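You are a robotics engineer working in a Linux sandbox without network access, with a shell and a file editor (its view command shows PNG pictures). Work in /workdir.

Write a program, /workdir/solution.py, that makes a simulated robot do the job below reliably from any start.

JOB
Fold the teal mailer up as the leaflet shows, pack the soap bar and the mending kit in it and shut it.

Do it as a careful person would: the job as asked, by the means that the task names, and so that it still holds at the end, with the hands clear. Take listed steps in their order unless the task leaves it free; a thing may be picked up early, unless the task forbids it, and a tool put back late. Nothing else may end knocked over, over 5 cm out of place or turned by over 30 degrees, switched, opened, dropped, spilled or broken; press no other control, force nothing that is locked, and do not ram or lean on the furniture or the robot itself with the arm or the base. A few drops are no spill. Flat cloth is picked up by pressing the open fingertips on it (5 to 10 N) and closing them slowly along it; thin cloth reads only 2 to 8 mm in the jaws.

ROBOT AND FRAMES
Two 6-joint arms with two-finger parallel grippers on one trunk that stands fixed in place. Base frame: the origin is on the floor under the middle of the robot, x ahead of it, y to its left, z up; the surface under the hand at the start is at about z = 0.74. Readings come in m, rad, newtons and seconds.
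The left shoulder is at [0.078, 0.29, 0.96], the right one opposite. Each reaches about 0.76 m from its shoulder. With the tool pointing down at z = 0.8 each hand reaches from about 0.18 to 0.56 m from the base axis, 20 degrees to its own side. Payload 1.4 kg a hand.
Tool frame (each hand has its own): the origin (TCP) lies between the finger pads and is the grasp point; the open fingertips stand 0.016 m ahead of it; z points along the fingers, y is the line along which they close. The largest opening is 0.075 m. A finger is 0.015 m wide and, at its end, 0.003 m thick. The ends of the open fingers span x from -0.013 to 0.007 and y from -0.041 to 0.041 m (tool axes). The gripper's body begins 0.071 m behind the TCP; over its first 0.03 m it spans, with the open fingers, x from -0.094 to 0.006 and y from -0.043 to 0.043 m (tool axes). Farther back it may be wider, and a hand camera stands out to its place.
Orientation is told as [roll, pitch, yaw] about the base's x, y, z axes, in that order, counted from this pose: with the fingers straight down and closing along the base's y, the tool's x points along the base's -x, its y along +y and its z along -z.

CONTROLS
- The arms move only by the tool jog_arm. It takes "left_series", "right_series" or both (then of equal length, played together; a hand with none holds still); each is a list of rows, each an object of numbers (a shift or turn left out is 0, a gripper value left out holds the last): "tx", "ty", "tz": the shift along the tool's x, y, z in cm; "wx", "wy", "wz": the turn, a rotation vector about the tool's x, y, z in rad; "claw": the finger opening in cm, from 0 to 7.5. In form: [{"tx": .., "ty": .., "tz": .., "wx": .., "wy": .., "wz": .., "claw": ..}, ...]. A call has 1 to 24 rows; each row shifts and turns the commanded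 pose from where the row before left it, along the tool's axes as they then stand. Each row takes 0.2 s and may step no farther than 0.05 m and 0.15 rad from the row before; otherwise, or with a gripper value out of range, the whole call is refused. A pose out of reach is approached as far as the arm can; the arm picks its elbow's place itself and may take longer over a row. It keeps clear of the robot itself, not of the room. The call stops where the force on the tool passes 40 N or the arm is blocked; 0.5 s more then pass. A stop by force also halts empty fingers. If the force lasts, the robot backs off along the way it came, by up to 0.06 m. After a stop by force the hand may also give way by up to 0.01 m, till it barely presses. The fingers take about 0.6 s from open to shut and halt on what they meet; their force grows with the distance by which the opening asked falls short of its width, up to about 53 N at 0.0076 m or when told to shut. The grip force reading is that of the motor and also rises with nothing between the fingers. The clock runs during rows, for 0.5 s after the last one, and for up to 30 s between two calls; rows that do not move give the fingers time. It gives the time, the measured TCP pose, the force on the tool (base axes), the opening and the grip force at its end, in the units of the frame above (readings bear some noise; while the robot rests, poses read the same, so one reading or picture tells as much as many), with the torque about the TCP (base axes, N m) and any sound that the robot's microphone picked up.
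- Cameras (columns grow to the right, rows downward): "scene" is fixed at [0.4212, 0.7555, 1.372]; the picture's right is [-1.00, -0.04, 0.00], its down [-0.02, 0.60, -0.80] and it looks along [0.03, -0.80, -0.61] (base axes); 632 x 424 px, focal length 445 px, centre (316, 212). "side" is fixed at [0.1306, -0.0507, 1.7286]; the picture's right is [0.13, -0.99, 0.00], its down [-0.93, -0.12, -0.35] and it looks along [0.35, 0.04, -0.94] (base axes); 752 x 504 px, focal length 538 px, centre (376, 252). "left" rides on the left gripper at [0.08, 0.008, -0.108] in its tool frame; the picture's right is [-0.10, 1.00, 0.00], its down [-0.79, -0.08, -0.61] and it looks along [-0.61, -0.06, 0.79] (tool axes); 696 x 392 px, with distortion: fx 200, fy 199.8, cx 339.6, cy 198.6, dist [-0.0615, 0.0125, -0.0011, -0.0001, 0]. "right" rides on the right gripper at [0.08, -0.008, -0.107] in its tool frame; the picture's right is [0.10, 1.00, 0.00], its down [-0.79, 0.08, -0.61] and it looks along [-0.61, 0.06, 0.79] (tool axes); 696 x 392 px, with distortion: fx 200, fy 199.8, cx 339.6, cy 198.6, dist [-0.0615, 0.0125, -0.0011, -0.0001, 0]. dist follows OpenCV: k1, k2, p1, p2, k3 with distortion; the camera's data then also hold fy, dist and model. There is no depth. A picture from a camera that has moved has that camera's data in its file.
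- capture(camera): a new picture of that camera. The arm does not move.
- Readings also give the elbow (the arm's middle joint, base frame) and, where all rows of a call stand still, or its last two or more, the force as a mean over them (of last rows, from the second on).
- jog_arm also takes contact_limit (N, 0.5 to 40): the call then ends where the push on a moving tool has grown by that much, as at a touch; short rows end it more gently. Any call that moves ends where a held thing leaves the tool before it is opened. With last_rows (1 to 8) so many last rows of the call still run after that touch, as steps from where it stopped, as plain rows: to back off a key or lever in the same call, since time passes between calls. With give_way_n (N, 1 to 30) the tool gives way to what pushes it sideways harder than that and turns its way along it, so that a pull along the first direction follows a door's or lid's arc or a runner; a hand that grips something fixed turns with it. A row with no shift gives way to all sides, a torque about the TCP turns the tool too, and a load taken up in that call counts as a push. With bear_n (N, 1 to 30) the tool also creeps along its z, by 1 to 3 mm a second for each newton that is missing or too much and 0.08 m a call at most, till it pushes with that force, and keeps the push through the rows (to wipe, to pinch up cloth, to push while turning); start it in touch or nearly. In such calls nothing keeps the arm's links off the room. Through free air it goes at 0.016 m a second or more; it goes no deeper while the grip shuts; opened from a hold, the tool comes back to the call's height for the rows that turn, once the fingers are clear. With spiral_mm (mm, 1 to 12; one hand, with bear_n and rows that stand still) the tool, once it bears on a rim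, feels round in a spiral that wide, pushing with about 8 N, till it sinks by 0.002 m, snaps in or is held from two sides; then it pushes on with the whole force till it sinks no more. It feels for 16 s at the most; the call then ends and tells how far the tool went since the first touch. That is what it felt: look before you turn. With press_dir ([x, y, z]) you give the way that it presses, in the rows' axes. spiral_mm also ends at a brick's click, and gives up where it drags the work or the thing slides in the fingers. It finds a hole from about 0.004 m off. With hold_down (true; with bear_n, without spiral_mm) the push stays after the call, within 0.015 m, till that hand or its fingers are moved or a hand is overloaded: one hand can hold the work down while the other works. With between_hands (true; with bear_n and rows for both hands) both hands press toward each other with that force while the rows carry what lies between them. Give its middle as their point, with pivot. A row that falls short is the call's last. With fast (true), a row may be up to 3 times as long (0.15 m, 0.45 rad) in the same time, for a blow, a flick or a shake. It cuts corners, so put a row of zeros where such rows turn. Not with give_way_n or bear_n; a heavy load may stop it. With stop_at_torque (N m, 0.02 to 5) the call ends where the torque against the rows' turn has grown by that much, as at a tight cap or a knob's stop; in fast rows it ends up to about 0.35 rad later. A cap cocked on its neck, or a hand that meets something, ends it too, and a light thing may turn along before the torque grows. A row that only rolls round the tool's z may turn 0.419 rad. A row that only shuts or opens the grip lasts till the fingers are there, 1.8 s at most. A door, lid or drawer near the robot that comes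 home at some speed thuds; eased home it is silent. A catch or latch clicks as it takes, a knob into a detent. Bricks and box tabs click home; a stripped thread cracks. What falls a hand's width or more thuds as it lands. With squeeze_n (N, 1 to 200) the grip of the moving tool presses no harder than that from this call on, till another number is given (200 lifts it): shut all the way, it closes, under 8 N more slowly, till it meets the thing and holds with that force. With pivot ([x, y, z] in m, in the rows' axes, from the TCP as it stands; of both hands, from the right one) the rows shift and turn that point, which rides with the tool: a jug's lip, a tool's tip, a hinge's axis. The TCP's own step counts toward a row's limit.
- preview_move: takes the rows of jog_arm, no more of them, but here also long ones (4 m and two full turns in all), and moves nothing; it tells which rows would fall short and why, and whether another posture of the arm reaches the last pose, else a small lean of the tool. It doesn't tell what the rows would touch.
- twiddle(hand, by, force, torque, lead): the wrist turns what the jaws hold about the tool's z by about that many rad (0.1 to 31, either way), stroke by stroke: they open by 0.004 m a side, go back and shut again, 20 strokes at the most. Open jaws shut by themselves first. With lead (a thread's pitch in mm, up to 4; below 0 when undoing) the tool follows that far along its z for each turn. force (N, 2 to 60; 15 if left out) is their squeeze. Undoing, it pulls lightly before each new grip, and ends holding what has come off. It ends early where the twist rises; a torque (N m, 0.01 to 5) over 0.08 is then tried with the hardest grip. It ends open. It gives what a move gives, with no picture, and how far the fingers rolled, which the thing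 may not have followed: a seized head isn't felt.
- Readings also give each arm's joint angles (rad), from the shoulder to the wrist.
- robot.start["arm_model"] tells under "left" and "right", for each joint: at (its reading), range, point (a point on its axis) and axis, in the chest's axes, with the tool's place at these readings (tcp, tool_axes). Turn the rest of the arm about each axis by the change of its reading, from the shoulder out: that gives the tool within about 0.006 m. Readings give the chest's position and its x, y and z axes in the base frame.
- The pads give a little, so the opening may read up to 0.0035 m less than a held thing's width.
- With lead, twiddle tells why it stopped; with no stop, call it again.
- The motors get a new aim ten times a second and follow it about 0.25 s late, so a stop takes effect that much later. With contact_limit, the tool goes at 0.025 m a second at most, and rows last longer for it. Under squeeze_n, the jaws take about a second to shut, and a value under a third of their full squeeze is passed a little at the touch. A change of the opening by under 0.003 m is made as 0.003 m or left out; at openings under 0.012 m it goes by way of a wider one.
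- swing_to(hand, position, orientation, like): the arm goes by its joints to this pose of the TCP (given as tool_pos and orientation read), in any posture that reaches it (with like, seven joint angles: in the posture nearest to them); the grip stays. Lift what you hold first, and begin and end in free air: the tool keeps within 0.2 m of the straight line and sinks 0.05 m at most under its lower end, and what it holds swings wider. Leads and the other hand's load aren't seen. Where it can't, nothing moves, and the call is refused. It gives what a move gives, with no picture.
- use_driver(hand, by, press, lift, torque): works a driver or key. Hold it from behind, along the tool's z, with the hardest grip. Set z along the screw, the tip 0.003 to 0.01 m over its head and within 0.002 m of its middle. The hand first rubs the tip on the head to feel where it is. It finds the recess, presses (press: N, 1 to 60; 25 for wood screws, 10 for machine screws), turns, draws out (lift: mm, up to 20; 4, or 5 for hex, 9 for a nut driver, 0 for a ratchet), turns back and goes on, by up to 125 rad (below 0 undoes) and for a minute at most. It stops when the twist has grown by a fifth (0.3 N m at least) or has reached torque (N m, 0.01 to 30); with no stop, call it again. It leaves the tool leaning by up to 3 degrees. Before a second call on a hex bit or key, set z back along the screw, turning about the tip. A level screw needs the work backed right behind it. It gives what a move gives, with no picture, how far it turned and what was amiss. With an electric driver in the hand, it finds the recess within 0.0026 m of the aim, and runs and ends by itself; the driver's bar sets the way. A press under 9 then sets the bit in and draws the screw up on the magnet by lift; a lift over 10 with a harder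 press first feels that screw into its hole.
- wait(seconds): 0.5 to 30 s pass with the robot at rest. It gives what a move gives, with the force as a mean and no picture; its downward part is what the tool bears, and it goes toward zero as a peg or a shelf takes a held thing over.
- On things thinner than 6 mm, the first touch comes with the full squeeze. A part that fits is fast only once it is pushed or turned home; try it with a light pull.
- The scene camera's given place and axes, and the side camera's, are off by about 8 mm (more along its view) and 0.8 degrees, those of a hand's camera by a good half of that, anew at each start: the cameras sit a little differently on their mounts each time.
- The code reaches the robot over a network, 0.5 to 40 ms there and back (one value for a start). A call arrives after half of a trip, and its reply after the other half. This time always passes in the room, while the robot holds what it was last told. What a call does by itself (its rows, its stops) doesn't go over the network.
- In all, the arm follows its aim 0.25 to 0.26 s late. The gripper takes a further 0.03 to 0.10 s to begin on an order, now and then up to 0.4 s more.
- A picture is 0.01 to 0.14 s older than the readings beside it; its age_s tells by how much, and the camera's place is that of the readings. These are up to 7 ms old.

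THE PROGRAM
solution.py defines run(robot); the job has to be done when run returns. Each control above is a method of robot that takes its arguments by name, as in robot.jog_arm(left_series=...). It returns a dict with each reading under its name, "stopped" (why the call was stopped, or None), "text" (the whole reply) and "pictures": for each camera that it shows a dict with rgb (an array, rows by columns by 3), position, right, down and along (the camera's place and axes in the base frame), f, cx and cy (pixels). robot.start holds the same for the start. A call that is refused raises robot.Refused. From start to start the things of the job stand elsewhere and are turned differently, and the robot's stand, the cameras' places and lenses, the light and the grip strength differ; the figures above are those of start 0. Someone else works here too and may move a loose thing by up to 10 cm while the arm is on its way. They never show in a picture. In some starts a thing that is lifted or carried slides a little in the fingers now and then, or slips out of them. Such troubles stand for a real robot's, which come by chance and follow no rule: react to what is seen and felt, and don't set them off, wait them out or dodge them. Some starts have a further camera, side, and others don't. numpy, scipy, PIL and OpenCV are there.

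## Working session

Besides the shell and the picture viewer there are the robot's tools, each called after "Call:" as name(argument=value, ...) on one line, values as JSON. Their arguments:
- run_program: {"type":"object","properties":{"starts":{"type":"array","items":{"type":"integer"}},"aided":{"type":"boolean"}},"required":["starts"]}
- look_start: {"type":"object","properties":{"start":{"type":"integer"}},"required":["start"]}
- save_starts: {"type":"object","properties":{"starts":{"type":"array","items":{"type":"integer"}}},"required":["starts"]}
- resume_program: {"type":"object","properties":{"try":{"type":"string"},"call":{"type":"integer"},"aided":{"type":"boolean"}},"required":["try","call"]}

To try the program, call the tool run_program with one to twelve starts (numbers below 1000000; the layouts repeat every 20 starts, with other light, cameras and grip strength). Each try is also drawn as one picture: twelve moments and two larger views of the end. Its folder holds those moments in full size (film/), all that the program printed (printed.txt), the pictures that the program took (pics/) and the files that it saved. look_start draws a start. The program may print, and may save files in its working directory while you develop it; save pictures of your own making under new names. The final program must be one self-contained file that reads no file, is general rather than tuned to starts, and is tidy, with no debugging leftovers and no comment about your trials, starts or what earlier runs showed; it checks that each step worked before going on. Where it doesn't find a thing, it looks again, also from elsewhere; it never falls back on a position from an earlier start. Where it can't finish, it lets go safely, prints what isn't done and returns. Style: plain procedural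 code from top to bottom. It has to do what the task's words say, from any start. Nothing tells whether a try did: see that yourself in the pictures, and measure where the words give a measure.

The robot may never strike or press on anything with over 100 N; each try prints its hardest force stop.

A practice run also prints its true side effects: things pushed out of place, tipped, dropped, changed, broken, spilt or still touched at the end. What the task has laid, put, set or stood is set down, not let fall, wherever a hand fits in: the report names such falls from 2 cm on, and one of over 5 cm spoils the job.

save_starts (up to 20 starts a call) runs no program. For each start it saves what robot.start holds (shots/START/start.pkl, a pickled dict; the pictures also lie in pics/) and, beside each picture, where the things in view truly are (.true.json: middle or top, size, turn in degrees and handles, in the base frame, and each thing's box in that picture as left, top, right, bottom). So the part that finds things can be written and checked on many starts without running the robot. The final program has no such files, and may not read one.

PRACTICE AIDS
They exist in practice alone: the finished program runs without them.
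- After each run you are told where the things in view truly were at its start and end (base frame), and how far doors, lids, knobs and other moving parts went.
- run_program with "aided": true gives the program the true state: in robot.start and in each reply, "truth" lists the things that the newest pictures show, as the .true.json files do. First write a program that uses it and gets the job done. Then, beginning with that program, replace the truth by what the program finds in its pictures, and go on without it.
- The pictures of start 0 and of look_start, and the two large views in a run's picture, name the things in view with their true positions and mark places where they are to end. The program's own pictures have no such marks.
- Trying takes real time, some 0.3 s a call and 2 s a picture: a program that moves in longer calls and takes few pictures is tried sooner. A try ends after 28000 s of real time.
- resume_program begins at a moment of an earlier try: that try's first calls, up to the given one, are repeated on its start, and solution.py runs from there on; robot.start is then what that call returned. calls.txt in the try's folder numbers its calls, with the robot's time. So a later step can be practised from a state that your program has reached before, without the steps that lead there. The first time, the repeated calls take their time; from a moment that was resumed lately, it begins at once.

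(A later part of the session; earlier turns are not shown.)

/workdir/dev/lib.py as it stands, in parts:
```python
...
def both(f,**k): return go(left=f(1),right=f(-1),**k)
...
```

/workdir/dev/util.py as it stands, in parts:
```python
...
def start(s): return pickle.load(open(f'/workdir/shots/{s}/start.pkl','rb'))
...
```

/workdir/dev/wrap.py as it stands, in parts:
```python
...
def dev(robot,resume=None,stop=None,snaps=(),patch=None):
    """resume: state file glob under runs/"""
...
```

View /workdir/v/end108b.png

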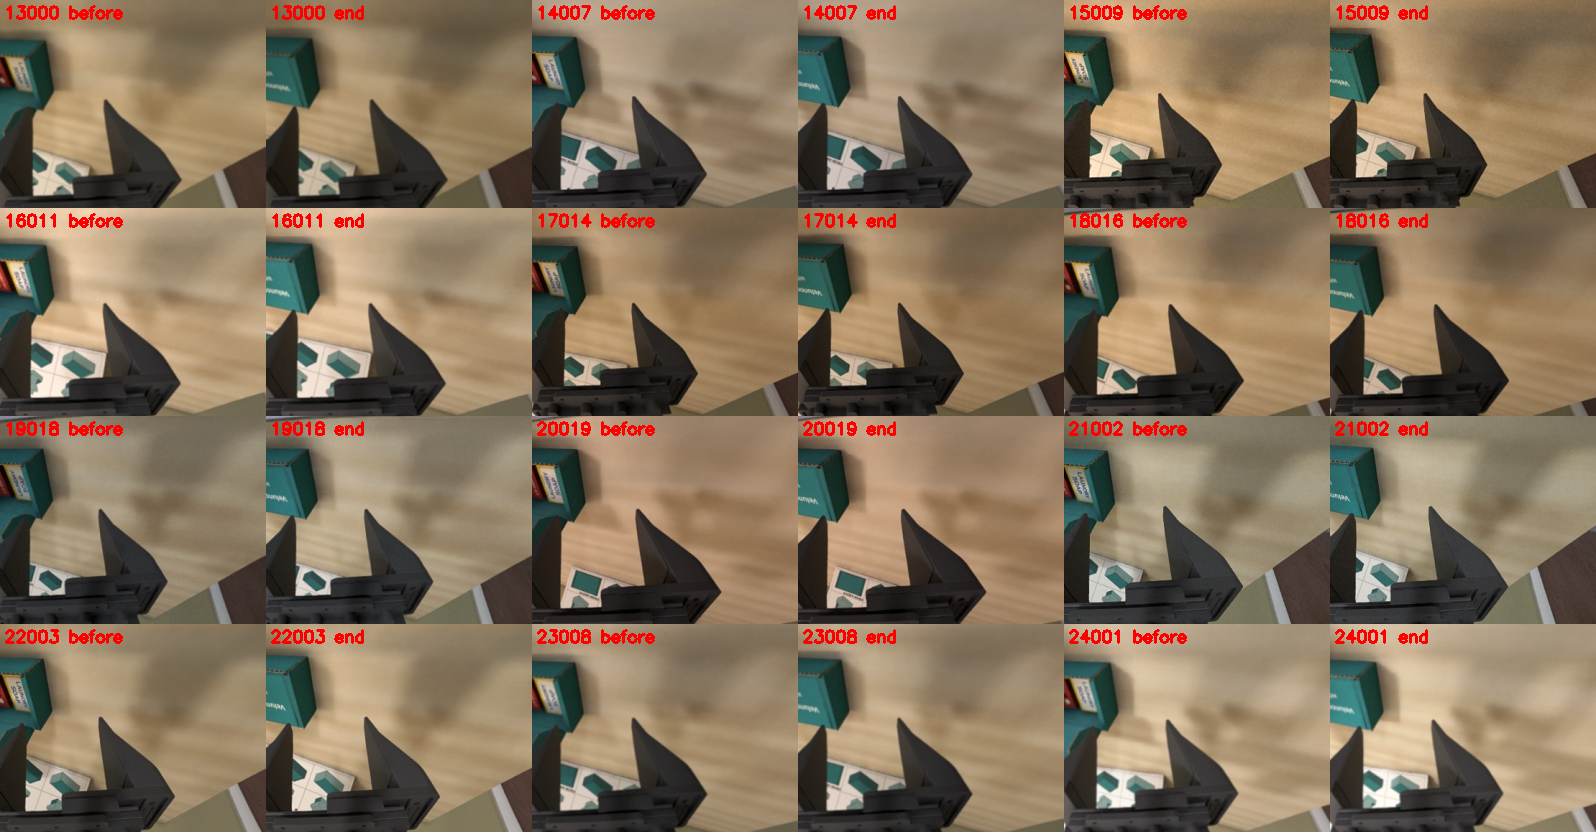

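```bash
cd /workdir; python - <<'EOF'
import glob,cv2,numpy as np
rows=[]
for d in sorted(glob.glob('runs/108_*')):
    L=sorted(glob.glob(d+'/pics/*_left.png')); 
    def crop(f,tag):
        im=cv2.imread(f); t=im[60:225,140:350]; t=cv2.resize(t,(266,208),interpolation=cv2.INTER_CUBIC); cv2.putText(t,tag,(4,18),0,0.55,(0,0,255),2); return t
    n=d.split('start')[1]
    rows.append(np.hstack([crop(L[-2],n+' before'),crop(L[-1],n+' end')]))
cv2.imwrite('v/end108b.png',np.vstack([np.hstack(rows[i:i+3]) for i in range(0,12,3)]))
# all left-hand pictures of 24001 that are followed at once by a right-hand one
d='runs/108_start24001'; L=sorted(glob.glob(d+'/pics/*_left.png')); T=[]
import os
for f in L:
    k=int(os.path.basename(f)[:3])
    if os.path.exists(f'{d}/pics/{k+1:03d}_right.png') and k>20:
        t=cv2.resize(cv2.imread(f)[0:300,60:480],(196,140),interpolation=cv2.INTER_AREA); cv2.putText(t,str(k),(4,18),0,0.55,(0,0,255),2); T.append(t)
T+= [T[0]*0]*(-len(T)%8)
cv2.imwrite('v/s24001.png',np.vstack([np.hstack(T[i:i+8]) for i in range(0,len(T),8)])); print(len(T))
EOF
awk '{print $4,$5,$6,$7,$8}' runs/108_start14007/calls.txt | sort | uniq -c | sort -rn | head; grep -n swing runs/108_start14007/calls.txt | tr '\n' ';'; echo;  grep -n swing runs/108_start13000/calls.txt | tr '\n' ';'
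```

```text
48
    308 jog_arm    
     95 capture    
      6 swing_to    
18:18 22.7 s swing_to;19:19 23.4 s swing_to;191:191 364.9 s swing_to;192:192 365.6 s swing_to;221:221 421.4 s swing_to;222:222 422.2 s swing_to;
18:18 23.1 s swing_to;19:19 23.8 s swing_to;201:201 386.9 s swing_to;202:202 387.6 s swing_to;
```

View /workdir/v/end108b.png

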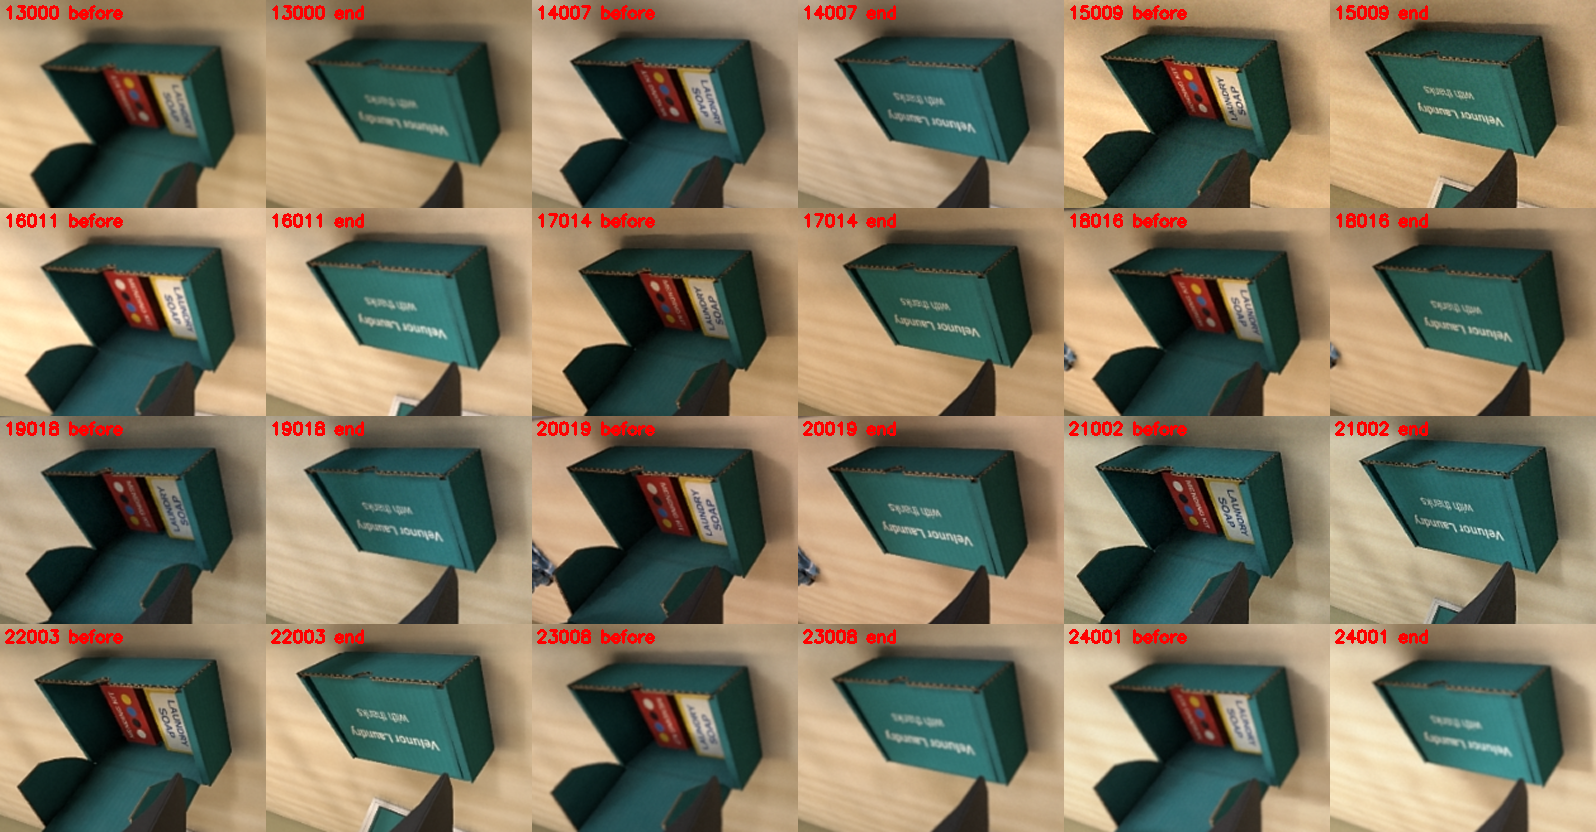

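View /workdir/v/s24001.png

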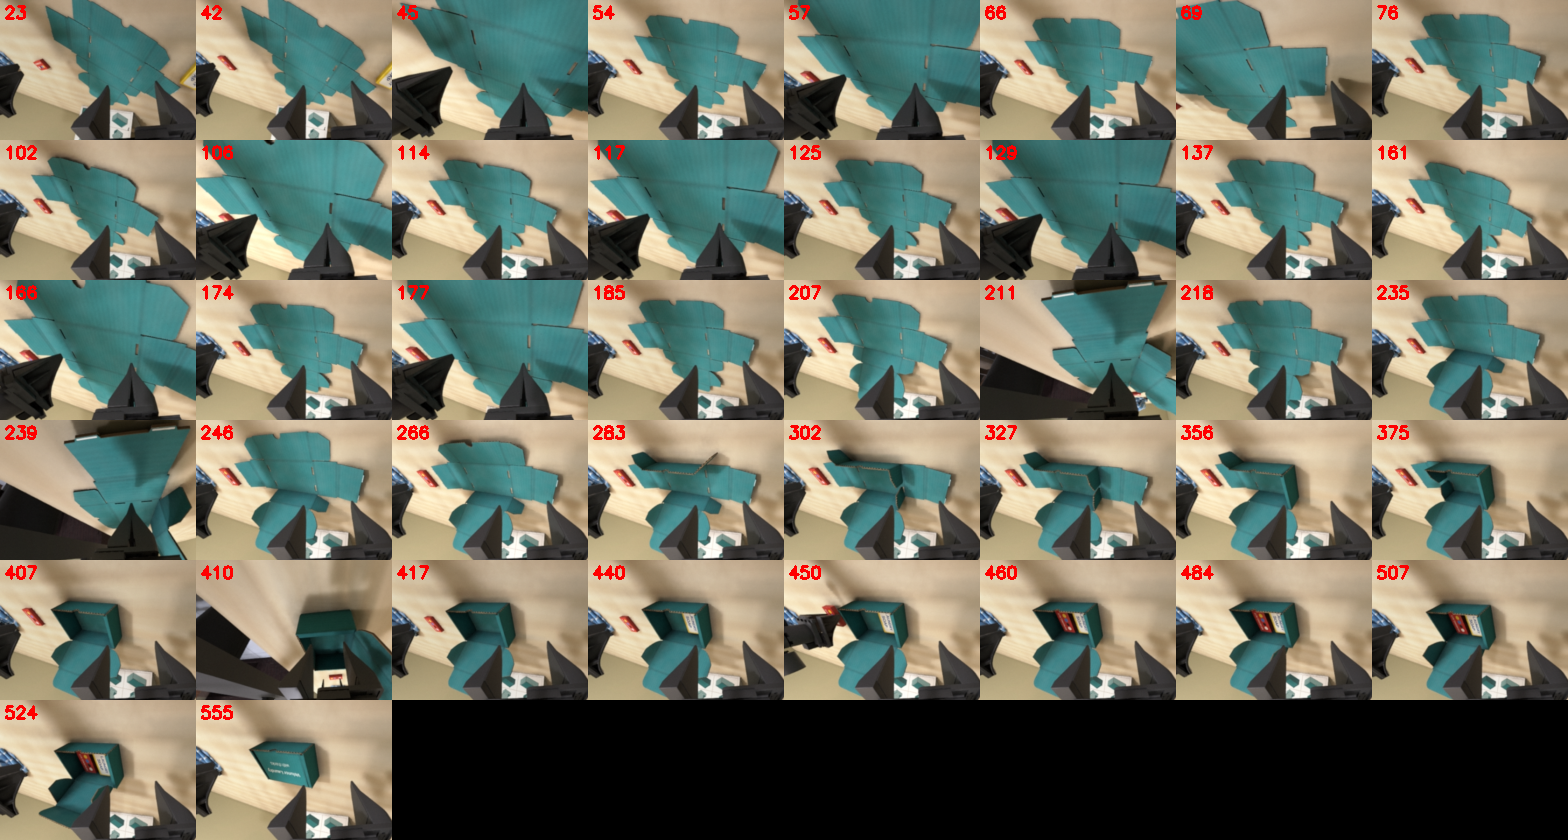

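```bash
cd /workdir; cat > solution.py <<'EOF'
import sys; sys.path.insert(0,'/workdir/dev')
from wrap import dev
def run(robot): dev(robot,stop='raising the back',snaps=('start_back_wall','tip_blank'))
EOF
```

```text
(no output)
```

Call:
run_program(starts=[24001], aided=true)

```text
start 24001: the program ran to its end; ended at 147 s after 102 calls; force stops 0; side effects: none; picture: runs/109_start24001/film.png
truly, at the start (base frame, m): teal mailer middle [0.387, 0.164, 0.741], turned -119.0 degrees; soap bar middle [0.389, 0.405, 0.749], turned -18.0 degrees; teal mailer inside top [0.391, 0.162, 0.743], turned -119.0 degrees; mending kit middle [0.44, -0.246, 0.749], turned 104.0 degrees; teal mailer front wall middle [0.312, 0.204, 0.741], turned to 0.0 degrees (shut 90.0, open 0.0); teal mailer left front ear middle [0.365, 0.299, 0.741], turned to -0.0 degrees (shut 90.0, open 0.0); teal mailer left outer wall middle [0.445, 0.269, 0.741], turned to -0.0 degrees (shut 90.0, open 0.0); teal mailer right front ear middle [0.261, 0.108, 0.741], turned to -0.0 degrees (shut 90.0, open 0.0); teal mailer left wall top middle [0.461, 0.3, 0.741], turned to 0.0 degrees (shut 90.0, open 0.0); teal mailer right outer wall middle [0.33, 0.058, 0.741], turned to -0.0 degrees (shut 90.0, open 0.0); teal mailer left inner wall middle [0.478, 0.33, 0.741], turned to 0.0 degrees (shut 90.0, open 0.0); teal mailer back wall middle [0.463, 0.123, 0.741], turned to -0.0 degrees (shut 90.0, open 0.0); teal mailer left back ear middle [0.513, 0.219, 0.741], turned to 0.0 degrees (shut 90.0, open 0.0); teal mailer right wall top middle [0.313, 0.028, 0.741], turned to 0.0 degrees (shut 90.0, open 0.0); teal mailer right back ear middle [0.409, 0.028, 0.741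], turned to 0.0 degrees (shut 90.0, open 0.0); teal mailer right inner wall middle [0.297, -0.002, 0.741], turned to 0.0 degrees (shut 90.0, open 0.0)
truly, at the end (base frame, m): teal mailer middle [0.378, 0.008, 0.742], turned -93.0 degrees; soap bar middle [0.389, 0.405, 0.749], turned -18.0 degrees; teal mailer inside top [0.382, 0.008, 0.743], turned -93.0 degrees; mending kit middle [0.439, -0.334, 0.749], turned -178.0 degrees; teal mailer right inner wall middle [0.368, -0.179, 0.753], turned to 4.4 degrees (shut 90.0, open 0.0); teal mailer left inner wall middle [0.388, 0.195, 0.751], turned to 7.1 degrees (shut 90.0, open 0.0); teal mailer right wall top middle [0.37, -0.147, 0.742], turned to 13.5 degrees (shut 90.0, open 0.0); teal mailer left wall top middle [0.386, 0.162, 0.742], turned to 8.3 degrees (shut 90.0, open 0.0); teal mailer left front ear middle [0.299, 0.121, 0.742], turned to 0.3 degrees (shut 90.0, open 0.0); teal mailer right outer wall middle [0.371, -0.112, 0.741], turned to -0.0 degrees (shut 90.0, open 0.0); teal mailer left outer wall middle [0.384, 0.128, 0.742], turned to -0.0 degrees (shut 90.0, open 0.0); teal mailer right front ear middle [0.288, -0.096, 0.743], turned to 0.9 degrees (shut 90.0, open 0.0); teal mailer right back ear middle [0.449, -0.105, 0.761], turned to 0.4 degrees (shut 90.0, open 0.0); teal mailer left back ear middle [0.461, 0.112, 0.761], turned to 0.2 degrees (shut 90.0, open 0.0); teal mailer right lid wing middle [0.516, -0.1, 0.815], turned to 0.3 degrees (shut 90.0, open 0.0); teal mailer left lid wing middle [0.521, 0.099, 0.822], turned to 21.9 degrees (shut 90.0, open 0.0)
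truly, parts that move: teal mailer front wall turns from 90 (shut) to 0 (open) degrees: 0 at the start, 0 to 9.1 on the way, 1.2 at the end; teal mailer left front ear turns from 90 (shut) to 0 (open) degrees: -0 at the start, -0 to 0.3 on the way, 0.3 at the end; teal mailer left outer wall turns from 90 (shut) to 0 (open) degrees: -0 at the start, -4.9 to 0.2 on the way, -0 at the end; teal mailer right front ear turns from 90 (shut) to 0 (open) degrees: -0 at the start, -0 to 5.4 on the way, 0.9 at the end; teal mailer left wall top turns from 90 (shut) to 0 (open) degrees: 0 at the start, 0 to 8.8 on the way, 8.3 at the end; teal mailer right outer wall turns from 90 (shut) to 0 (open) degrees: -0 at the start, -0 to 5.1 on the way, -0 at the end; teal mailer left inner wall turns from 90 (shut) to 0 (open) degrees: 0 at the start, 0 to 7.3 on the way, 7.1 at the end; teal mailer back wall turns from 90 (shut) to 0 (open) degrees: -0 at the start, -0.4 to 96.1 on the way, 39.2 at the end
```

```bash
cd /workdir; cp dev/v3.py solution.py; sed -n '/== curling/,$p' runs/109_start24001/log.txt | cut -c1-170 | head -70
```

```text
== curling the side flaps call 56 t=72 real=139 clicks=0
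#57 curl_flaps:968 L4,191,29 e-1,-1,-2 F0,1,2 R3,-195,28 e-2,-3,-3 F0,0,0 |  | -1,7,1,2
#59 LOOK glance:818<curl_flaps:969 379/419 at 377,8,-5 d1,1,0 err -2,6,1,2 |  
#60 curl_flaps:970 L3,179,7 e-3,-2,2 F0,-5,-3 R3,-182,6 e-2,-1,1 F0,6,-3 |  | -2,5,2,2
#61 curl_flaps:972 L5,193,77 e-1,-2,1 F0,0,0 R4,-195,76 e-1,0,0 F0,0,-1 | Lt=9 Li=7 Rt=13 Ri=4 | -3,6,2,2
#62 survey:799 L-47,165,135 e2,-2,0 F0,1,2 R-24,-174,133 e-3,-2,-2 F0,0,0 |  | -3,6,2,2
#64 LOOK survey:804<attempt:1681 623/702 at 377,7,-5 d-1,-1,0 err -2,7,2,2 | Lt=14(9) Li=2(7) Rt=14(13) Ri=4(4) 
== starting the back wall call 64 t=84 real=167 clicks=0
#65 start_back_wall:1042 L165,174,45 e0,-1,0 F0,0,0 |  | -2,7,2,2
#67 pinch_flap:992 R-2,-232,33 e-2,-2,-2 F0,2,-1 o25.5 |  | -2,7,2,2
#68 LOOK glance:818<pinch_flap:993 187/239 at 376,7,-4 d-1,0,0 err -2,7,2,1 | Lt=14(9) Li=3(7) 
#69 pinch_flap:995 R-1,-193,31 e-1,3,4 F1,1,-2 o2.0 | Rt=22 Ri=13 | -1,10,2,1
#70 tip_blank:1003 R-20,-195,62 e-6,1,0 F2,3,-2 o2.0 | Ro=2 | -8,7,30,0 t16
#72 start_back_wall:1045 L170,61,37 e0,6,-8 F0,-1,0 | Lw=3 Rt=25 | -1,2,36,0 t17
#74 tip_blank:1003 R-5,-196,38 e-1,0,-1 F0,1,0 o2.0 | B=5 Lo=-5 Lw=8 Ro=5 Rt=30 Rfe=5 | 0,2,33,1 t13
#76 release_flap:1008 R-5,-197,37 e-2,-1,-2 F0,1,0 o16.1 | Rt=23 Ri=9 Rfe=3 | -1,2,35,1 t13
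#77 release_flap:1009 R2,-198,31 e2,-2,1 F1,2,-1 o49.6 | B=2 Lo=-2 Lw=3 Ro=1 Rt=14 Ri=5 | -2,0,36,0 t14
#78 release_flap:1010 R-11,-241,95 e-1,-1,0 F0,0,0 o49.6 |  | -2,0,36,0 t14
#79 start_back_wall:1048 R-27,-132,120 e-1,-2,0 F1,1,-2 |  | -2,0,36,0 t14
#81 bear_down:880 R-12,-14,22 e3,1,8 F1,1,-4 | F=9 B=8 Lw=12 Rfe=1 | 1,0,24,-2 t15
#82 bear_down:881 R-13,-18,0 e2,-3,-3 F-1,0,-17 | F=1 B=20 lid=4 Lo=0 Lw=46 | 5,-2,1,-3
#83 start_back_wall:1051 L67,48,70 e14,3,13 F-7,-1,-3 | B=96 lid=-2 Lw=22 | 5,-2,1,-4
#85 start_back_wall:1052 L153,55,60 e0,0,-1 F0,0,0 | B=52 lid=1 | 5,-2,1,-3
#87 start_back_wall:1053 L88,249,88 e-2,-1,-2 F0,0,0 | B=39 | 5,-2,1,-4
#89 lift_off:885 R-12,-17,103 e3,-1,0 F-1,0,0 |  | 5,-2,1,-4
#90 survey:799 L-44,163,134 e3,-3,-1 F-1,2,4 R-23,-177,133 e-1,-4,-2 F0,2,-3 |  | 5,-2,1,-4
#92 LOOK survey:804<attempt:1681 641/698 at 381,-2,-9 d5,-9,-5 err -1,7,1,1 | B=39 lid=1 Lt=14(8) Li=3(7) Lw=22 
== sliding the mailer call 92 t=128 real=279 clicks=0
#93 drag:941 L0,118,32 e0,0,-1 F0,0,0 R-3,-119,31 e-3,-1,-1 F0,0,1 |  | -1,7,1,1
#95 LOOK glance:818<drag:942 424/484 at 381,-2,-9 d0,0,0 err -1,6,1,1 | Lt=14(8) 
#96 drag:943 L-2,119,6 e-2,1,3 F0,-1,-6 R-4,-120,4 e-4,-2,1 F0,0,-5 |  | -1,6,1,1
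#97 drag:944 L-16,119,5 e11,2,2 F-4,-1,-3 R3,-120,5 e-7,-4,2 F3,2,-8 |  | -3,7,1,4
#98 drag:947 L-29,118,5 e10,3,2 F-4,-1,-4 R7,-118,5 e-10,-6,2 F4,3,-8 |  | -4,9,1,6
#99 drag:948 L-27,116,126 e0,-1,1 F0,0,0 R6,-117,125 e-3,0,1 F0,0,-1 |  | -4,9,2,6
#100 survey:799 L-35,170,135 e0,0,0 F0,0,0 R-38,-171,134 e-3,-1,-1 F0,0,1 |  | 6,8,2,-3
#102 LOOK survey:804<attempt:1681 625/695 at 378,1,-4 d6,1,-4 err -1,7,2,1 | Lt=14(8) Li=3(7) 
== raising the back call 102 t=147 real=315 clicks=0
```

```bash
cd /workdir; ls runs/108_start24001/film | tr '\n' ' '; sed -n '62,95p' runs/108_start24001/calls.txt | tr '\n' ';'; python - <<'EOF'
import glob,cv2,numpy as np,os
d='runs/108_start24001'; T=[]
for f in sorted(glob.glob(d+'/pics/*.png')):
    k=int(os.path.basename(f)[:3])
    if k in (76,77,102,103,137,138,161,162,185,186) or 78<k<100 or 139<k<160 or 187<k<200:
        t=cv2.resize(cv2.imread(f),(348,196),interpolation=cv2.INTER_AREA); cv2.putText(t,os.path.basename(f)[:-4],(4,18),0,0.55,(0,0,255),2); T.append(t)
for f in sorted(glob.glob(d+'/film/*'))[2:5]:
    t=cv2.resize(cv2.imread(f),(348,196),interpolation=cv2.INTER_AREA); cv2.putText(t,os.path.basename(f)[:-4],(4,18),0,0.55,(0,0,255),2); T.append(t)
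T+= [T[0]*0]*(-len(T)%4)
cv2.imwrite('v/t.png',np.vstack([np.hstack(T[i:i+4]) for i in range(0,len(T),4)])); print(len(T))
EOF
```

```text
00_0s.png 01_34s.png 02_72s.png 03_106s.png 04_156s.png 05_210s.png 06_304s.png 07_433s.png 08_600s.png 09_707s.png 10_829s.png 11_931s.png 62 84.2 s jog_arm;63 84.2 s capture;64 84.2 s capture;65 88.6 s jog_arm;66 91.0 s jog_arm;67 91.0 s capture;68 94.0 s jog_arm;69 95.8 s jog_arm;70 98.5 s jog_arm;71 100.1 s jog_arm;72 101.4 s jog_arm;73 102.7 s jog_arm;74 104.4 s jog_arm;75 106.4 s jog_arm;76 108.5 s jog_arm;77 110.7 s jog_arm;78 115.5 s jog_arm;79 118.9 s jog_arm;80 122.3 s jog_arm;81 125.4 s jog_arm;82 127.4 s jog_arm;83 127.4 s capture;84 127.5 s capture;85 132.0 s jog_arm;86 132.0 s capture;87 132.0 s capture;88 134.0 s jog_arm;89 136.8 s jog_arm;90 137.6 s jog_arm;91 140.5 s jog_arm;92 142.1 s jog_arm;93 142.1 s capture;94 142.1 s capture;95 144.6 s jog_arm;16
```

View /workdir/v/t.png

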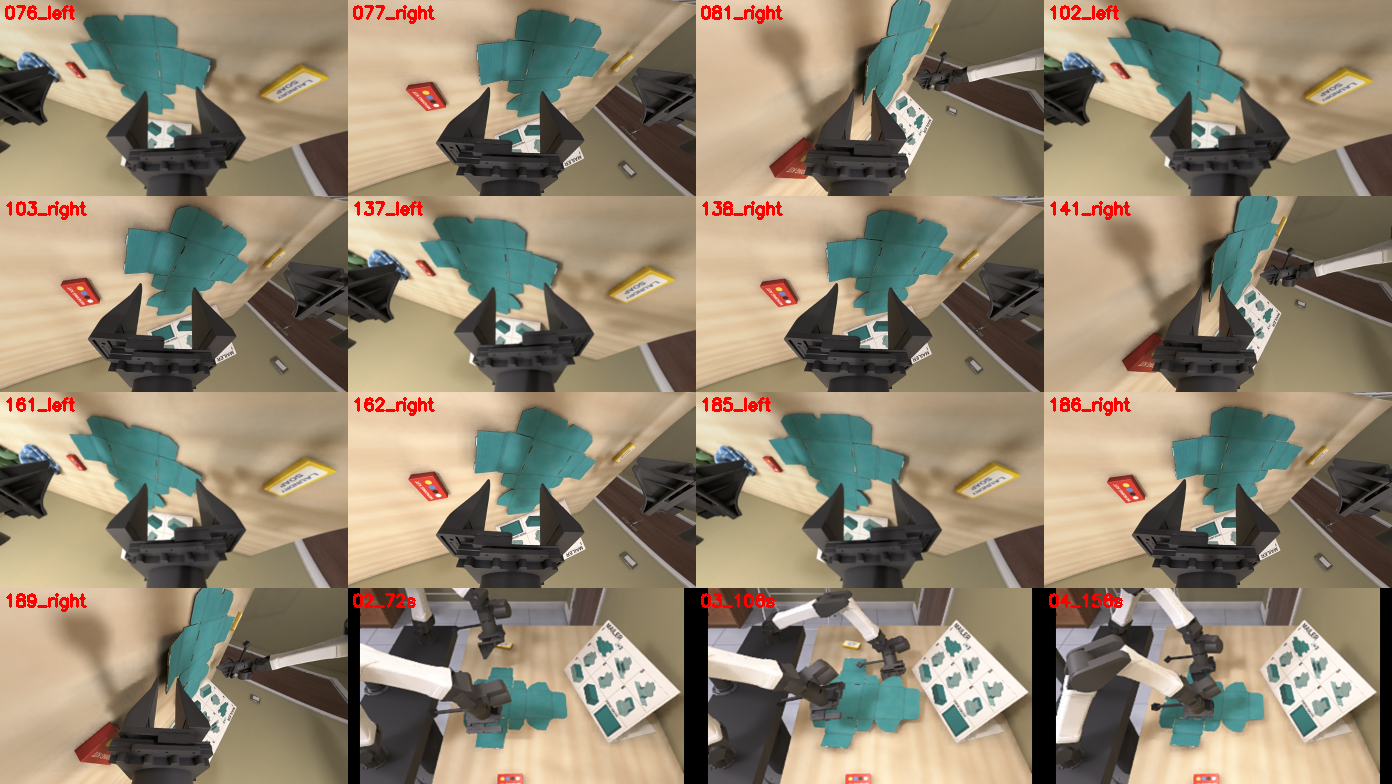

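```bash
cd /workdir; cat > solution.py <<'EOF'
import cv2, numpy as np
def run(robot):
    ims=[]
    for cam in ('scene','left'):
        r=robot.capture(camera=cam); im=r['pictures'][cam]['rgb'][:,:,::-1]; ims.append(cv2.resize(im,(im.shape[1]*400//im.shape[0],400)))
    cv2.imwrite('both.png',np.hstack(ims))
    print(robot.start.get('left_tool_pos'),robot.start.get('right_tool_pos'),robot.start.get('right_opening'))
    for t in r.get('truth') or []:
        if t['name'] in('teal mailer','teal mailer left lid wing','teal mailer lid'): print(t['name'],t['centre'],t.get('yaw'),t.get('tilt'),t.get('now'))
EOF
```

```text
(no output)
```

Call:
resume_program(try="runs/108_start24001", call=71, aided=true)

```text
start 24001: the program ran to its end; ended at 100 s after 2 calls; force stops 0; side effects: mailer right inner is still touched; mailer left roll is still touched; mailer left inner is still touched; mailer left dust is still touched; picture: runs/110_start24001/film.png
truly, at the start (base frame, m): teal mailer middle [0.387, 0.164, 0.741], turned -119.0 degrees; soap bar middle [0.389, 0.405, 0.749], turned -18.0 degrees; teal mailer inside top [0.391, 0.162, 0.743], turned -119.0 degrees; mending kit middle [0.44, -0.246, 0.749], turned 104.0 degrees; teal mailer front wall middle [0.312, 0.204, 0.741], turned to 0.0 degrees (shut 90.0, open 0.0); teal mailer left front ear middle [0.365, 0.299, 0.741], turned to -0.0 degrees (shut 90.0, open 0.0); teal mailer left outer wall middle [0.445, 0.269, 0.741], turned to -0.0 degrees (shut 90.0, open 0.0); teal mailer right front ear middle [0.261, 0.108, 0.741], turned to -0.0 degrees (shut 90.0, open 0.0); teal mailer left wall top middle [0.461, 0.3, 0.741], turned to 0.0 degrees (shut 90.0, open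 0.0); teal mailer right outer wall middle [0.33, 0.058, 0.741], turned to -0.0 degrees (shut 90.0, open 0.0); teal mailer left inner wall middle [0.478, 0.33, 0.741], turned to 0.0 degrees (shut 90.0, open 0.0); teal mailer back wall middle [0.463, 0.123, 0.741], turned to -0.0 degrees (shut 90.0, open 0.0); teal mailer left back ear middle [0.513, 0.219, 0.741], turned to 0.0 degrees (shut 90.0, open 0.0); teal mailer right wall top middle [0.313, 0.028, 0.741], turned to 0.0 degrees (shut 90.0, open 0.0); teal mailer right back ear middle [0.409, 0.028, 0.741], turned to 0.0 degrees (shut 90.0, open 0.0); teal mailer right inner wall middle [0.297, -0.002, 0.741], turned to 0.0 degrees (shut 90.0, open 0.0)
truly, at the end (base frame, m): teal mailer middle [0.379, 0.01, 0.774], turned -93.0 degrees; soap bar middle [0.389, 0.405, 0.749], turned -18.0 degrees; teal mailer inside top [0.382, 0.01, 0.775], turned -93.0 degrees; mending kit middle [0.439, -0.334, 0.749], turned -178.0 degrees; teal mailer right inner wall middle [0.366, -0.169, 0.77], turned to 14.4 degrees (shut 90.0, open 0.0); teal mailer left lid wing middle [0.55, 0.093, 0.825], turned to 7.6 degrees (shut 90.0, open 0.0); teal mailer right wall top middle [0.37, -0.142, 0.75], turned to 29.3 degrees (shut 90.0, open 0.0); teal mailer lid middle [0.545, -0.004, 0.801], turned to 0.7 degrees (shut 90.0, open 0.0); teal mailer left back ear middle [0.467, 0.11, 0.807], turned to 0.4 degrees (shut 90.0, open 0.0); teal mailer right outer wall middle [0.372, -0.107, 0.752], turned to 5.4 degrees (shut 90.0, open 0.0); teal mailer back wall middle [0.463, 0.003, 0.785], turned to 4.8 degrees (shut 90.0, open 0.0); teal mailer tuck flap middle [0.623, -0.012, 0.817], turned to 0.0 degrees (shut 90.0, open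 0.0); teal mailer right front ear middle [0.289, -0.09, 0.746], turned to 4.9 degrees (shut 90.0, open 0.0); teal mailer right back ear middle [0.456, -0.103, 0.763], turned to 0.1 degrees (shut 90.0, open 0.0); teal mailer left outer wall middle [0.385, 0.128, 0.795], turned to -4.9 degrees (shut 90.0, open 0.0); teal mailer right lid wing middle [0.54, -0.102, 0.781], turned to 0.1 degrees (shut 90.0, open 0.0)
truly, parts that move: teal mailer front wall turns from 90 (shut) to 0 (open) degrees: 0 at the start, 0 to 0.1 on the way, 0.1 at the end; teal mailer left front ear turns from 90 (shut) to 0 (open) degrees: -0 at the start, -0 to -0 on the way, 0 at the end; teal mailer left outer wall turns from 90 (shut) to 0 (open) degrees: -0 at the start, -4.9 to 0.6 on the way, -4.9 at the end; teal mailer right front ear turns from 90 (shut) to 0 (open) degrees: -0 at the start, -0 to 4.9 on the way, 4.9 at the end; teal mailer left wall top turns from 90 (shut) to 0 (open) degrees: 0 at the start, 0 to 8.3 on the way, 8.1 at the end; teal mailer right outer wall turns from 90 (shut) to 0 (open) degrees: -0 at the start, -0 to 5.4 on the way, 5.4 at the end; teal mailer left inner wall turns from 90 (shut) to 0 (open) degrees: 0 at the start, 0 to 8.6 on the way, 8.6 at the end; teal mailer back wall turns from 90 (shut) to 0 (open) degrees: -0 at the start, -0.4 to 4.8 on the way, 4.8 at the end
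[0.549, 0.0841, 0.7836] [0.3556, -0.1954, 0.7922] 0.002
teal mailer [0.379, 0.01, 0.774] -93.0 13 None
teal mailer left lid wing [0.55, 0.093, 0.825] None None 7.6
teal mailer lid [0.545, -0.004, 0.801] None None 0.7
```

```bash
cd /workdir; cp dev/v3.py solution.py; ls runs | tail -1; cp runs/110_start24001/both.png v/t.png
```

```text
110_start24001
```

View /workdir/v/t.png

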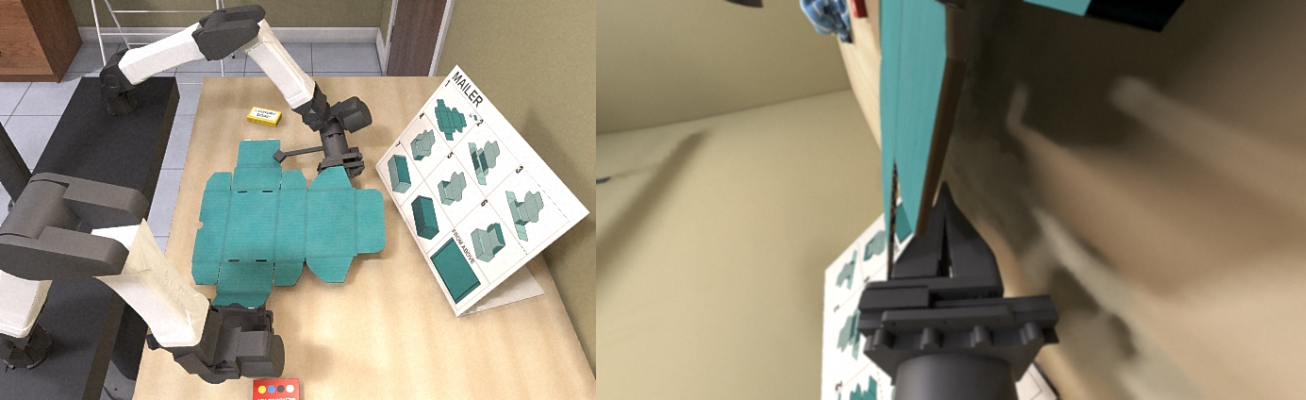

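```bash
cd /workdir; cat > dev/peek.py <<'EOF'
import cv2, numpy as np
def run(robot):
    ims=[]
    for cam in ('scene','right'):
        r=robot.capture(camera=cam); im=r['pictures'][cam]['rgb'][:,:,::-1]; ims.append(cv2.resize(im,(im.shape[1]*300//im.shape[0],300)))
    cv2.imwrite('both.png',np.hstack(ims))
    print(robot.start.get('left_tool_pos'),robot.start.get('right_tool_pos'),robot.start.get('right_opening'))
EOF
cp dev/peek.py solution.py
```

```text
(no output)
```

Call:
resume_program(try="runs/108_start24001", call=73)

```text
start 24001: the program ran to its end; ended at 103 s after 2 calls; force stops 0; side effects: mailer right inner is still touched; mailer left dust is still touched; picture: runs/111_start24001/film.png
truly, at the start (base frame, m): teal mailer middle [0.387, 0.164, 0.741], turned -119.0 degrees; soap bar middle [0.389, 0.405, 0.749], turned -18.0 degrees; teal mailer inside top [0.391, 0.162, 0.743], turned -119.0 degrees; mending kit middle [0.44, -0.246, 0.749], turned 104.0 degrees; teal mailer front wall middle [0.312, 0.204, 0.741], turned to 0.0 degrees (shut 90.0, open 0.0); teal mailer left front ear middle [0.365, 0.299, 0.741], turned to -0.0 degrees (shut 90.0, open 0.0); teal mailer left outer wall middle [0.445, 0.269, 0.741], turned to -0.0 degrees (shut 90.0, open 0.0); teal mailer right front ear middle [0.261, 0.108, 0.741], turned to -0.0 degrees (shut 90.0, open 0.0); teal mailer left wall top middle [0.461, 0.3, 0.741], turned to 0.0 degrees (shut 90.0, open 0.0); teal mailer right outer wall middle [0.33, 0.058, 0.741], turned to -0.0 degrees (shut 90.0, open 0.0); teal mailer left inner wall middle [0.478, 0.33, 0.741], turned to 0.0 degrees (shut 90.0, open 0.0); teal mailer back wall middle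 [0.463, 0.123, 0.741], turned to -0.0 degrees (shut 90.0, open 0.0); teal mailer left back ear middle [0.513, 0.219, 0.741], turned to 0.0 degrees (shut 90.0, open 0.0); teal mailer right wall top middle [0.313, 0.028, 0.741], turned to 0.0 degrees (shut 90.0, open 0.0); teal mailer right back ear middle [0.409, 0.028, 0.741], turned to 0.0 degrees (shut 90.0, open 0.0); teal mailer right inner wall middle [0.297, -0.002, 0.741], turned to 0.0 degrees (shut 90.0, open 0.0)
truly, at the end (base frame, m): teal mailer middle [0.388, 0.005, 0.77], turned -98.0 degrees; soap bar middle [0.389, 0.405, 0.749], turned -18.0 degrees; teal mailer inside top [0.391, 0.004, 0.772], turned -98.0 degrees; mending kit middle [0.439, -0.334, 0.749], turned -178.0 degrees; teal mailer right inner wall middle [0.36, -0.18, 0.756], turned to 5.0 degrees (shut 90.0, open 0.0); teal mailer left lid wing middle [0.567, 0.076, 0.808], turned to 2.2 degrees (shut 90.0, open 0.0); teal mailer right wall top middle [0.366, -0.147, 0.75], turned to 14.0 degrees (shut 90.0, open 0.0); teal mailer left back ear middle [0.485, 0.098, 0.796], turned to 0.4 degrees (shut 90.0, open 0.0); teal mailer right outer wall middle [0.371, -0.113, 0.753], turned to 1.3 degrees (shut 90.0, open 0.0); teal mailer lid middle [0.553, -0.022, 0.793], turned to 0.6 degrees (shut 90.0, open 0.0); teal mailer back wall middle [0.472, -0.009, 0.78], turned to 1.4 degrees (shut 90.0, open 0.0); teal mailer right back ear middle [0.455, -0.115, 0.764], turned to 0.1 degrees (shut 90.0, open 0.0); teal mailer right front ear middle [0.29, -0.089, 0.746], turned to 1.9 degrees (shut 90.0, open 0.0); teal mailer tuck flap middle [0.632, -0.034, 0.805], turned to -0.0 degrees (shut 90.0, open 0.0); teal mailer left outer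 wall middle [0.404, 0.122, 0.787], turned to -1.3 degrees (shut 90.0, open 0.0); teal mailer left wall top middle [0.409, 0.157, 0.791], turned to 7.7 degrees (shut 90.0, open 0.0)
truly, parts that move: teal mailer front wall turns from 90 (shut) to 0 (open) degrees: 0 at the start, 0 to 0 on the way, 0 at the end; teal mailer left front ear turns from 90 (shut) to 0 (open) degrees: -0 at the start, -0 to -0 on the way, -0 at the end; teal mailer left outer wall turns from 90 (shut) to 0 (open) degrees: -0 at the start, -4.9 to -0 on the way, -1.3 at the end; teal mailer right front ear turns from 90 (shut) to 0 (open) degrees: -0 at the start, -0 to 4.9 on the way, 1.9 at the end; teal mailer left wall top turns from 90 (shut) to 0 (open) degrees: 0 at the start, 0 to 7.7 on the way, 7.7 at the end; teal mailer right outer wall turns from 90 (shut) to 0 (open) degrees: -0 at the start, -0 to 5.4 on the way, 1.3 at the end; teal mailer left inner wall turns from 90 (shut) to 0 (open) degrees: 0 at the start, 0 to 0 on the way, 0 at the end; teal mailer back wall turns from 90 (shut) to 0 (open) degrees: -0 at the start, -0 to 4.8 on the way, 1.4 at the end
[0.5484, 0.083, 0.7837] [0.3625, -0.1972, 0.7839] 0.0503
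```

Call:
resume_program(try="runs/108_start24001", call=74)

```text
start 24001: the program ran to its end; ended at 104 s after 2 calls; force stops 0; side effects: mailer left dust is still touched; picture: runs/112_start24001/film.png
truly, at the start (base frame, m): teal mailer middle [0.387, 0.164, 0.741], turned -119.0 degrees; soap bar middle [0.389, 0.405, 0.749], turned -18.0 degrees; teal mailer inside top [0.391, 0.162, 0.743], turned -119.0 degrees; mending kit middle [0.44, -0.246, 0.749], turned 104.0 degrees; teal mailer front wall middle [0.312, 0.204, 0.741], turned to 0.0 degrees (shut 90.0, open 0.0); teal mailer left front ear middle [0.365, 0.299, 0.741], turned to -0.0 degrees (shut 90.0, open 0.0); teal mailer left outer wall middle [0.445, 0.269, 0.741], turned to -0.0 degrees (shut 90.0, open 0.0); teal mailer right front ear middle [0.261, 0.108, 0.741], turned to -0.0 degrees (shut 90.0, open 0.0); teal mailer left wall top middle [0.461, 0.3, 0.741], turned to 0.0 degrees (shut 90.0, open 0.0); teal mailer right outer wall middle [0.33, 0.058, 0.741], turned to -0.0 degrees (shut 90.0, open 0.0); teal mailer left inner wall middle [0.478, 0.33, 0.741], turned to 0.0 degrees (shut 90.0, open 0.0); teal mailer back wall middle [0.463, 0.123, 0.741], turned to -0.0 degrees (shut 90.0, open 0.0); teal mailer left back ear middle [0.513, 0.219, 0.741], turned to 0.0 degrees (shut 90.0, open 0.0); teal mailer right wall top middle [0.313, 0.028, 0.741], turned to 0.0 degrees (shut 90.0, open 0.0); teal mailer right back ear middle [0.409, 0.028, 0.741], turned to 0.0 degrees (shut 90.0, open 0.0); teal mailer right inner wall middle [0.297, -0.002, 0.741], turned to 0.0 degrees (shut 90.0, open 0.0)
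truly, at the end (base frame, m): teal mailer middle [0.388, 0.004, 0.771], turned -98.0 degrees; soap bar middle [0.389, 0.405, 0.749], turned -18.0 degrees; teal mailer inside top [0.391, 0.003, 0.772], turned -98.0 degrees; mending kit middle [0.439, -0.334, 0.749], turned -178.0 degrees; teal mailer left lid wing middle [0.568, 0.074, 0.806], turned to 2.0 degrees (shut 90.0, open 0.0); teal mailer left back ear middle [0.486, 0.097, 0.797], turned to 0.4 degrees (shut 90.0, open 0.0); teal mailer lid middle [0.554, -0.023, 0.788], turned to 0.6 degrees (shut 90.0, open 0.0); teal mailer right inner wall middle [0.36, -0.181, 0.752], turned to 5.0 degrees (shut 90.0, open 0.0); teal mailer back wall middle [0.472, -0.01, 0.779], turned to 1.4 degrees (shut 90.0, open 0.0); teal mailer right wall top middle [0.366, -0.148, 0.747], turned to 14.0 degrees (shut 90.0, open 0.0); teal mailer tuck flap middle [0.633, -0.036, 0.798], turned to -0.0 degrees (shut 90.0, open 0.0); teal mailer left outer wall middle [0.405, 0.121, 0.79], turned to -1.2 degrees (shut 90.0, open 0.0); teal mailer right outer wall middle [0.371, -0.114, 0.751], turned to 1.1 degrees (shut 90.0, open 0.0); teal mailer left wall top middle [0.409, 0.155, 0.796], turned to 7.7 degrees (shut 90.0, open 0.0); teal mailer left inner wall middle [0.413, 0.186, 0.81], turned to 8.5 degrees (shut 90.0, open 0.0); teal mailer right back ear middle [0.455, -0.116, 0.76], turned to 0.1 degrees (shut 90.0, open 0.0)
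truly, parts that move: teal mailer front wall turns from 90 (shut) to 0 (open) degrees: 0 at the start, 0 to 0 on the way, 0 at the end; teal mailer left front ear turns from 90 (shut) to 0 (open) degrees: -0 at the start, -0 to -0 on the way, -0 at the end; teal mailer left outer wall turns from 90 (shut) to 0 (open) degrees: -0 at the start, -4.9 to -0 on the way, -1.2 at the end; teal mailer right front ear turns from 90 (shut) to 0 (open) degrees: -0 at the start, -0 to 4.9 on the way, 1.9 at the end; teal mailer left wall top turns from 90 (shut) to 0 (open) degrees: 0 at the start, 0 to 7.7 on the way, 7.7 at the end; teal mailer right outer wall turns from 90 (shut) to 0 (open) degrees: -0 at the start, -0 to 5.4 on the way, 1.1 at the end; teal mailer left inner wall turns from 90 (shut) to 0 (open) degrees: 0 at the start, 0 to 8.5 on the way, 8.5 at the end; teal mailer back wall turns from 90 (shut) to 0 (open) degrees: -0 at the start, -0 to 4.8 on the way, 1.4 at the end
[0.5483, 0.0827, 0.7838] [0.3498, -0.2385, 0.8474] 0.0503
```

```bash
cd /workdir; cp dev/v3.py solution.py; python -c "
import cv2,numpy as np
cv2.imwrite('v/t.png',np.vstack([cv2.imread(f'runs/{k}_start24001/both.png') for k in (111,112)]))"
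```

```text
(no output)
```

View /workdir/v/t.png

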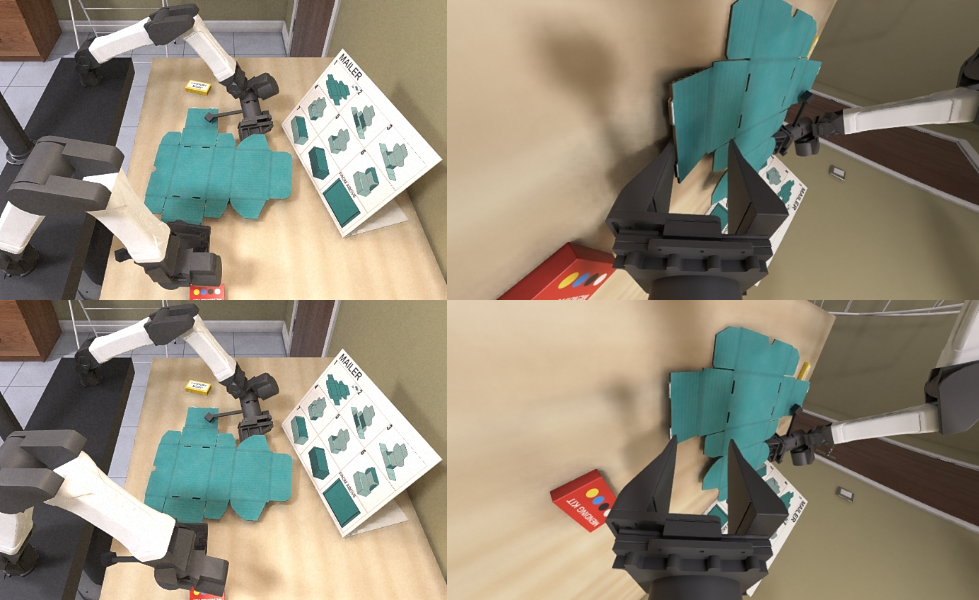

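```bash
cd /workdir; cmp solution.py runs/108_start13000/solution.py && echo "identical to the tested file"; python -m py_compile solution.py && echo compiles; grep -n '^import\|^from' solution.py | tr '\n' ';'; echo; grep -n 'open(\|pickle\|truth\|imwrite\|sys\.path' solution.py; grep -n 'print(' solution.py
```

```text
identical to the tested file
compiles
8:import itertools;9:import re;10:from collections import Counter, namedtuple;11:from contextlib import suppress;12:from functools import partial;13:from types import SimpleNamespace;15:import cv2;16:import numpy as np;17:from scipy.ndimage import map_coordinates;18:from scipy.optimize import least_squares;19:from scipy.spatial.transform import Rotation;
1683:        print(f"Trouble with {what}: {why}.")
1701:        print("The mailer is folded, packed and shut.")
1704:        print(f"Stopped: {why}. Not done: {', '.join(what for what, _, _ in steps_left())}.")
```

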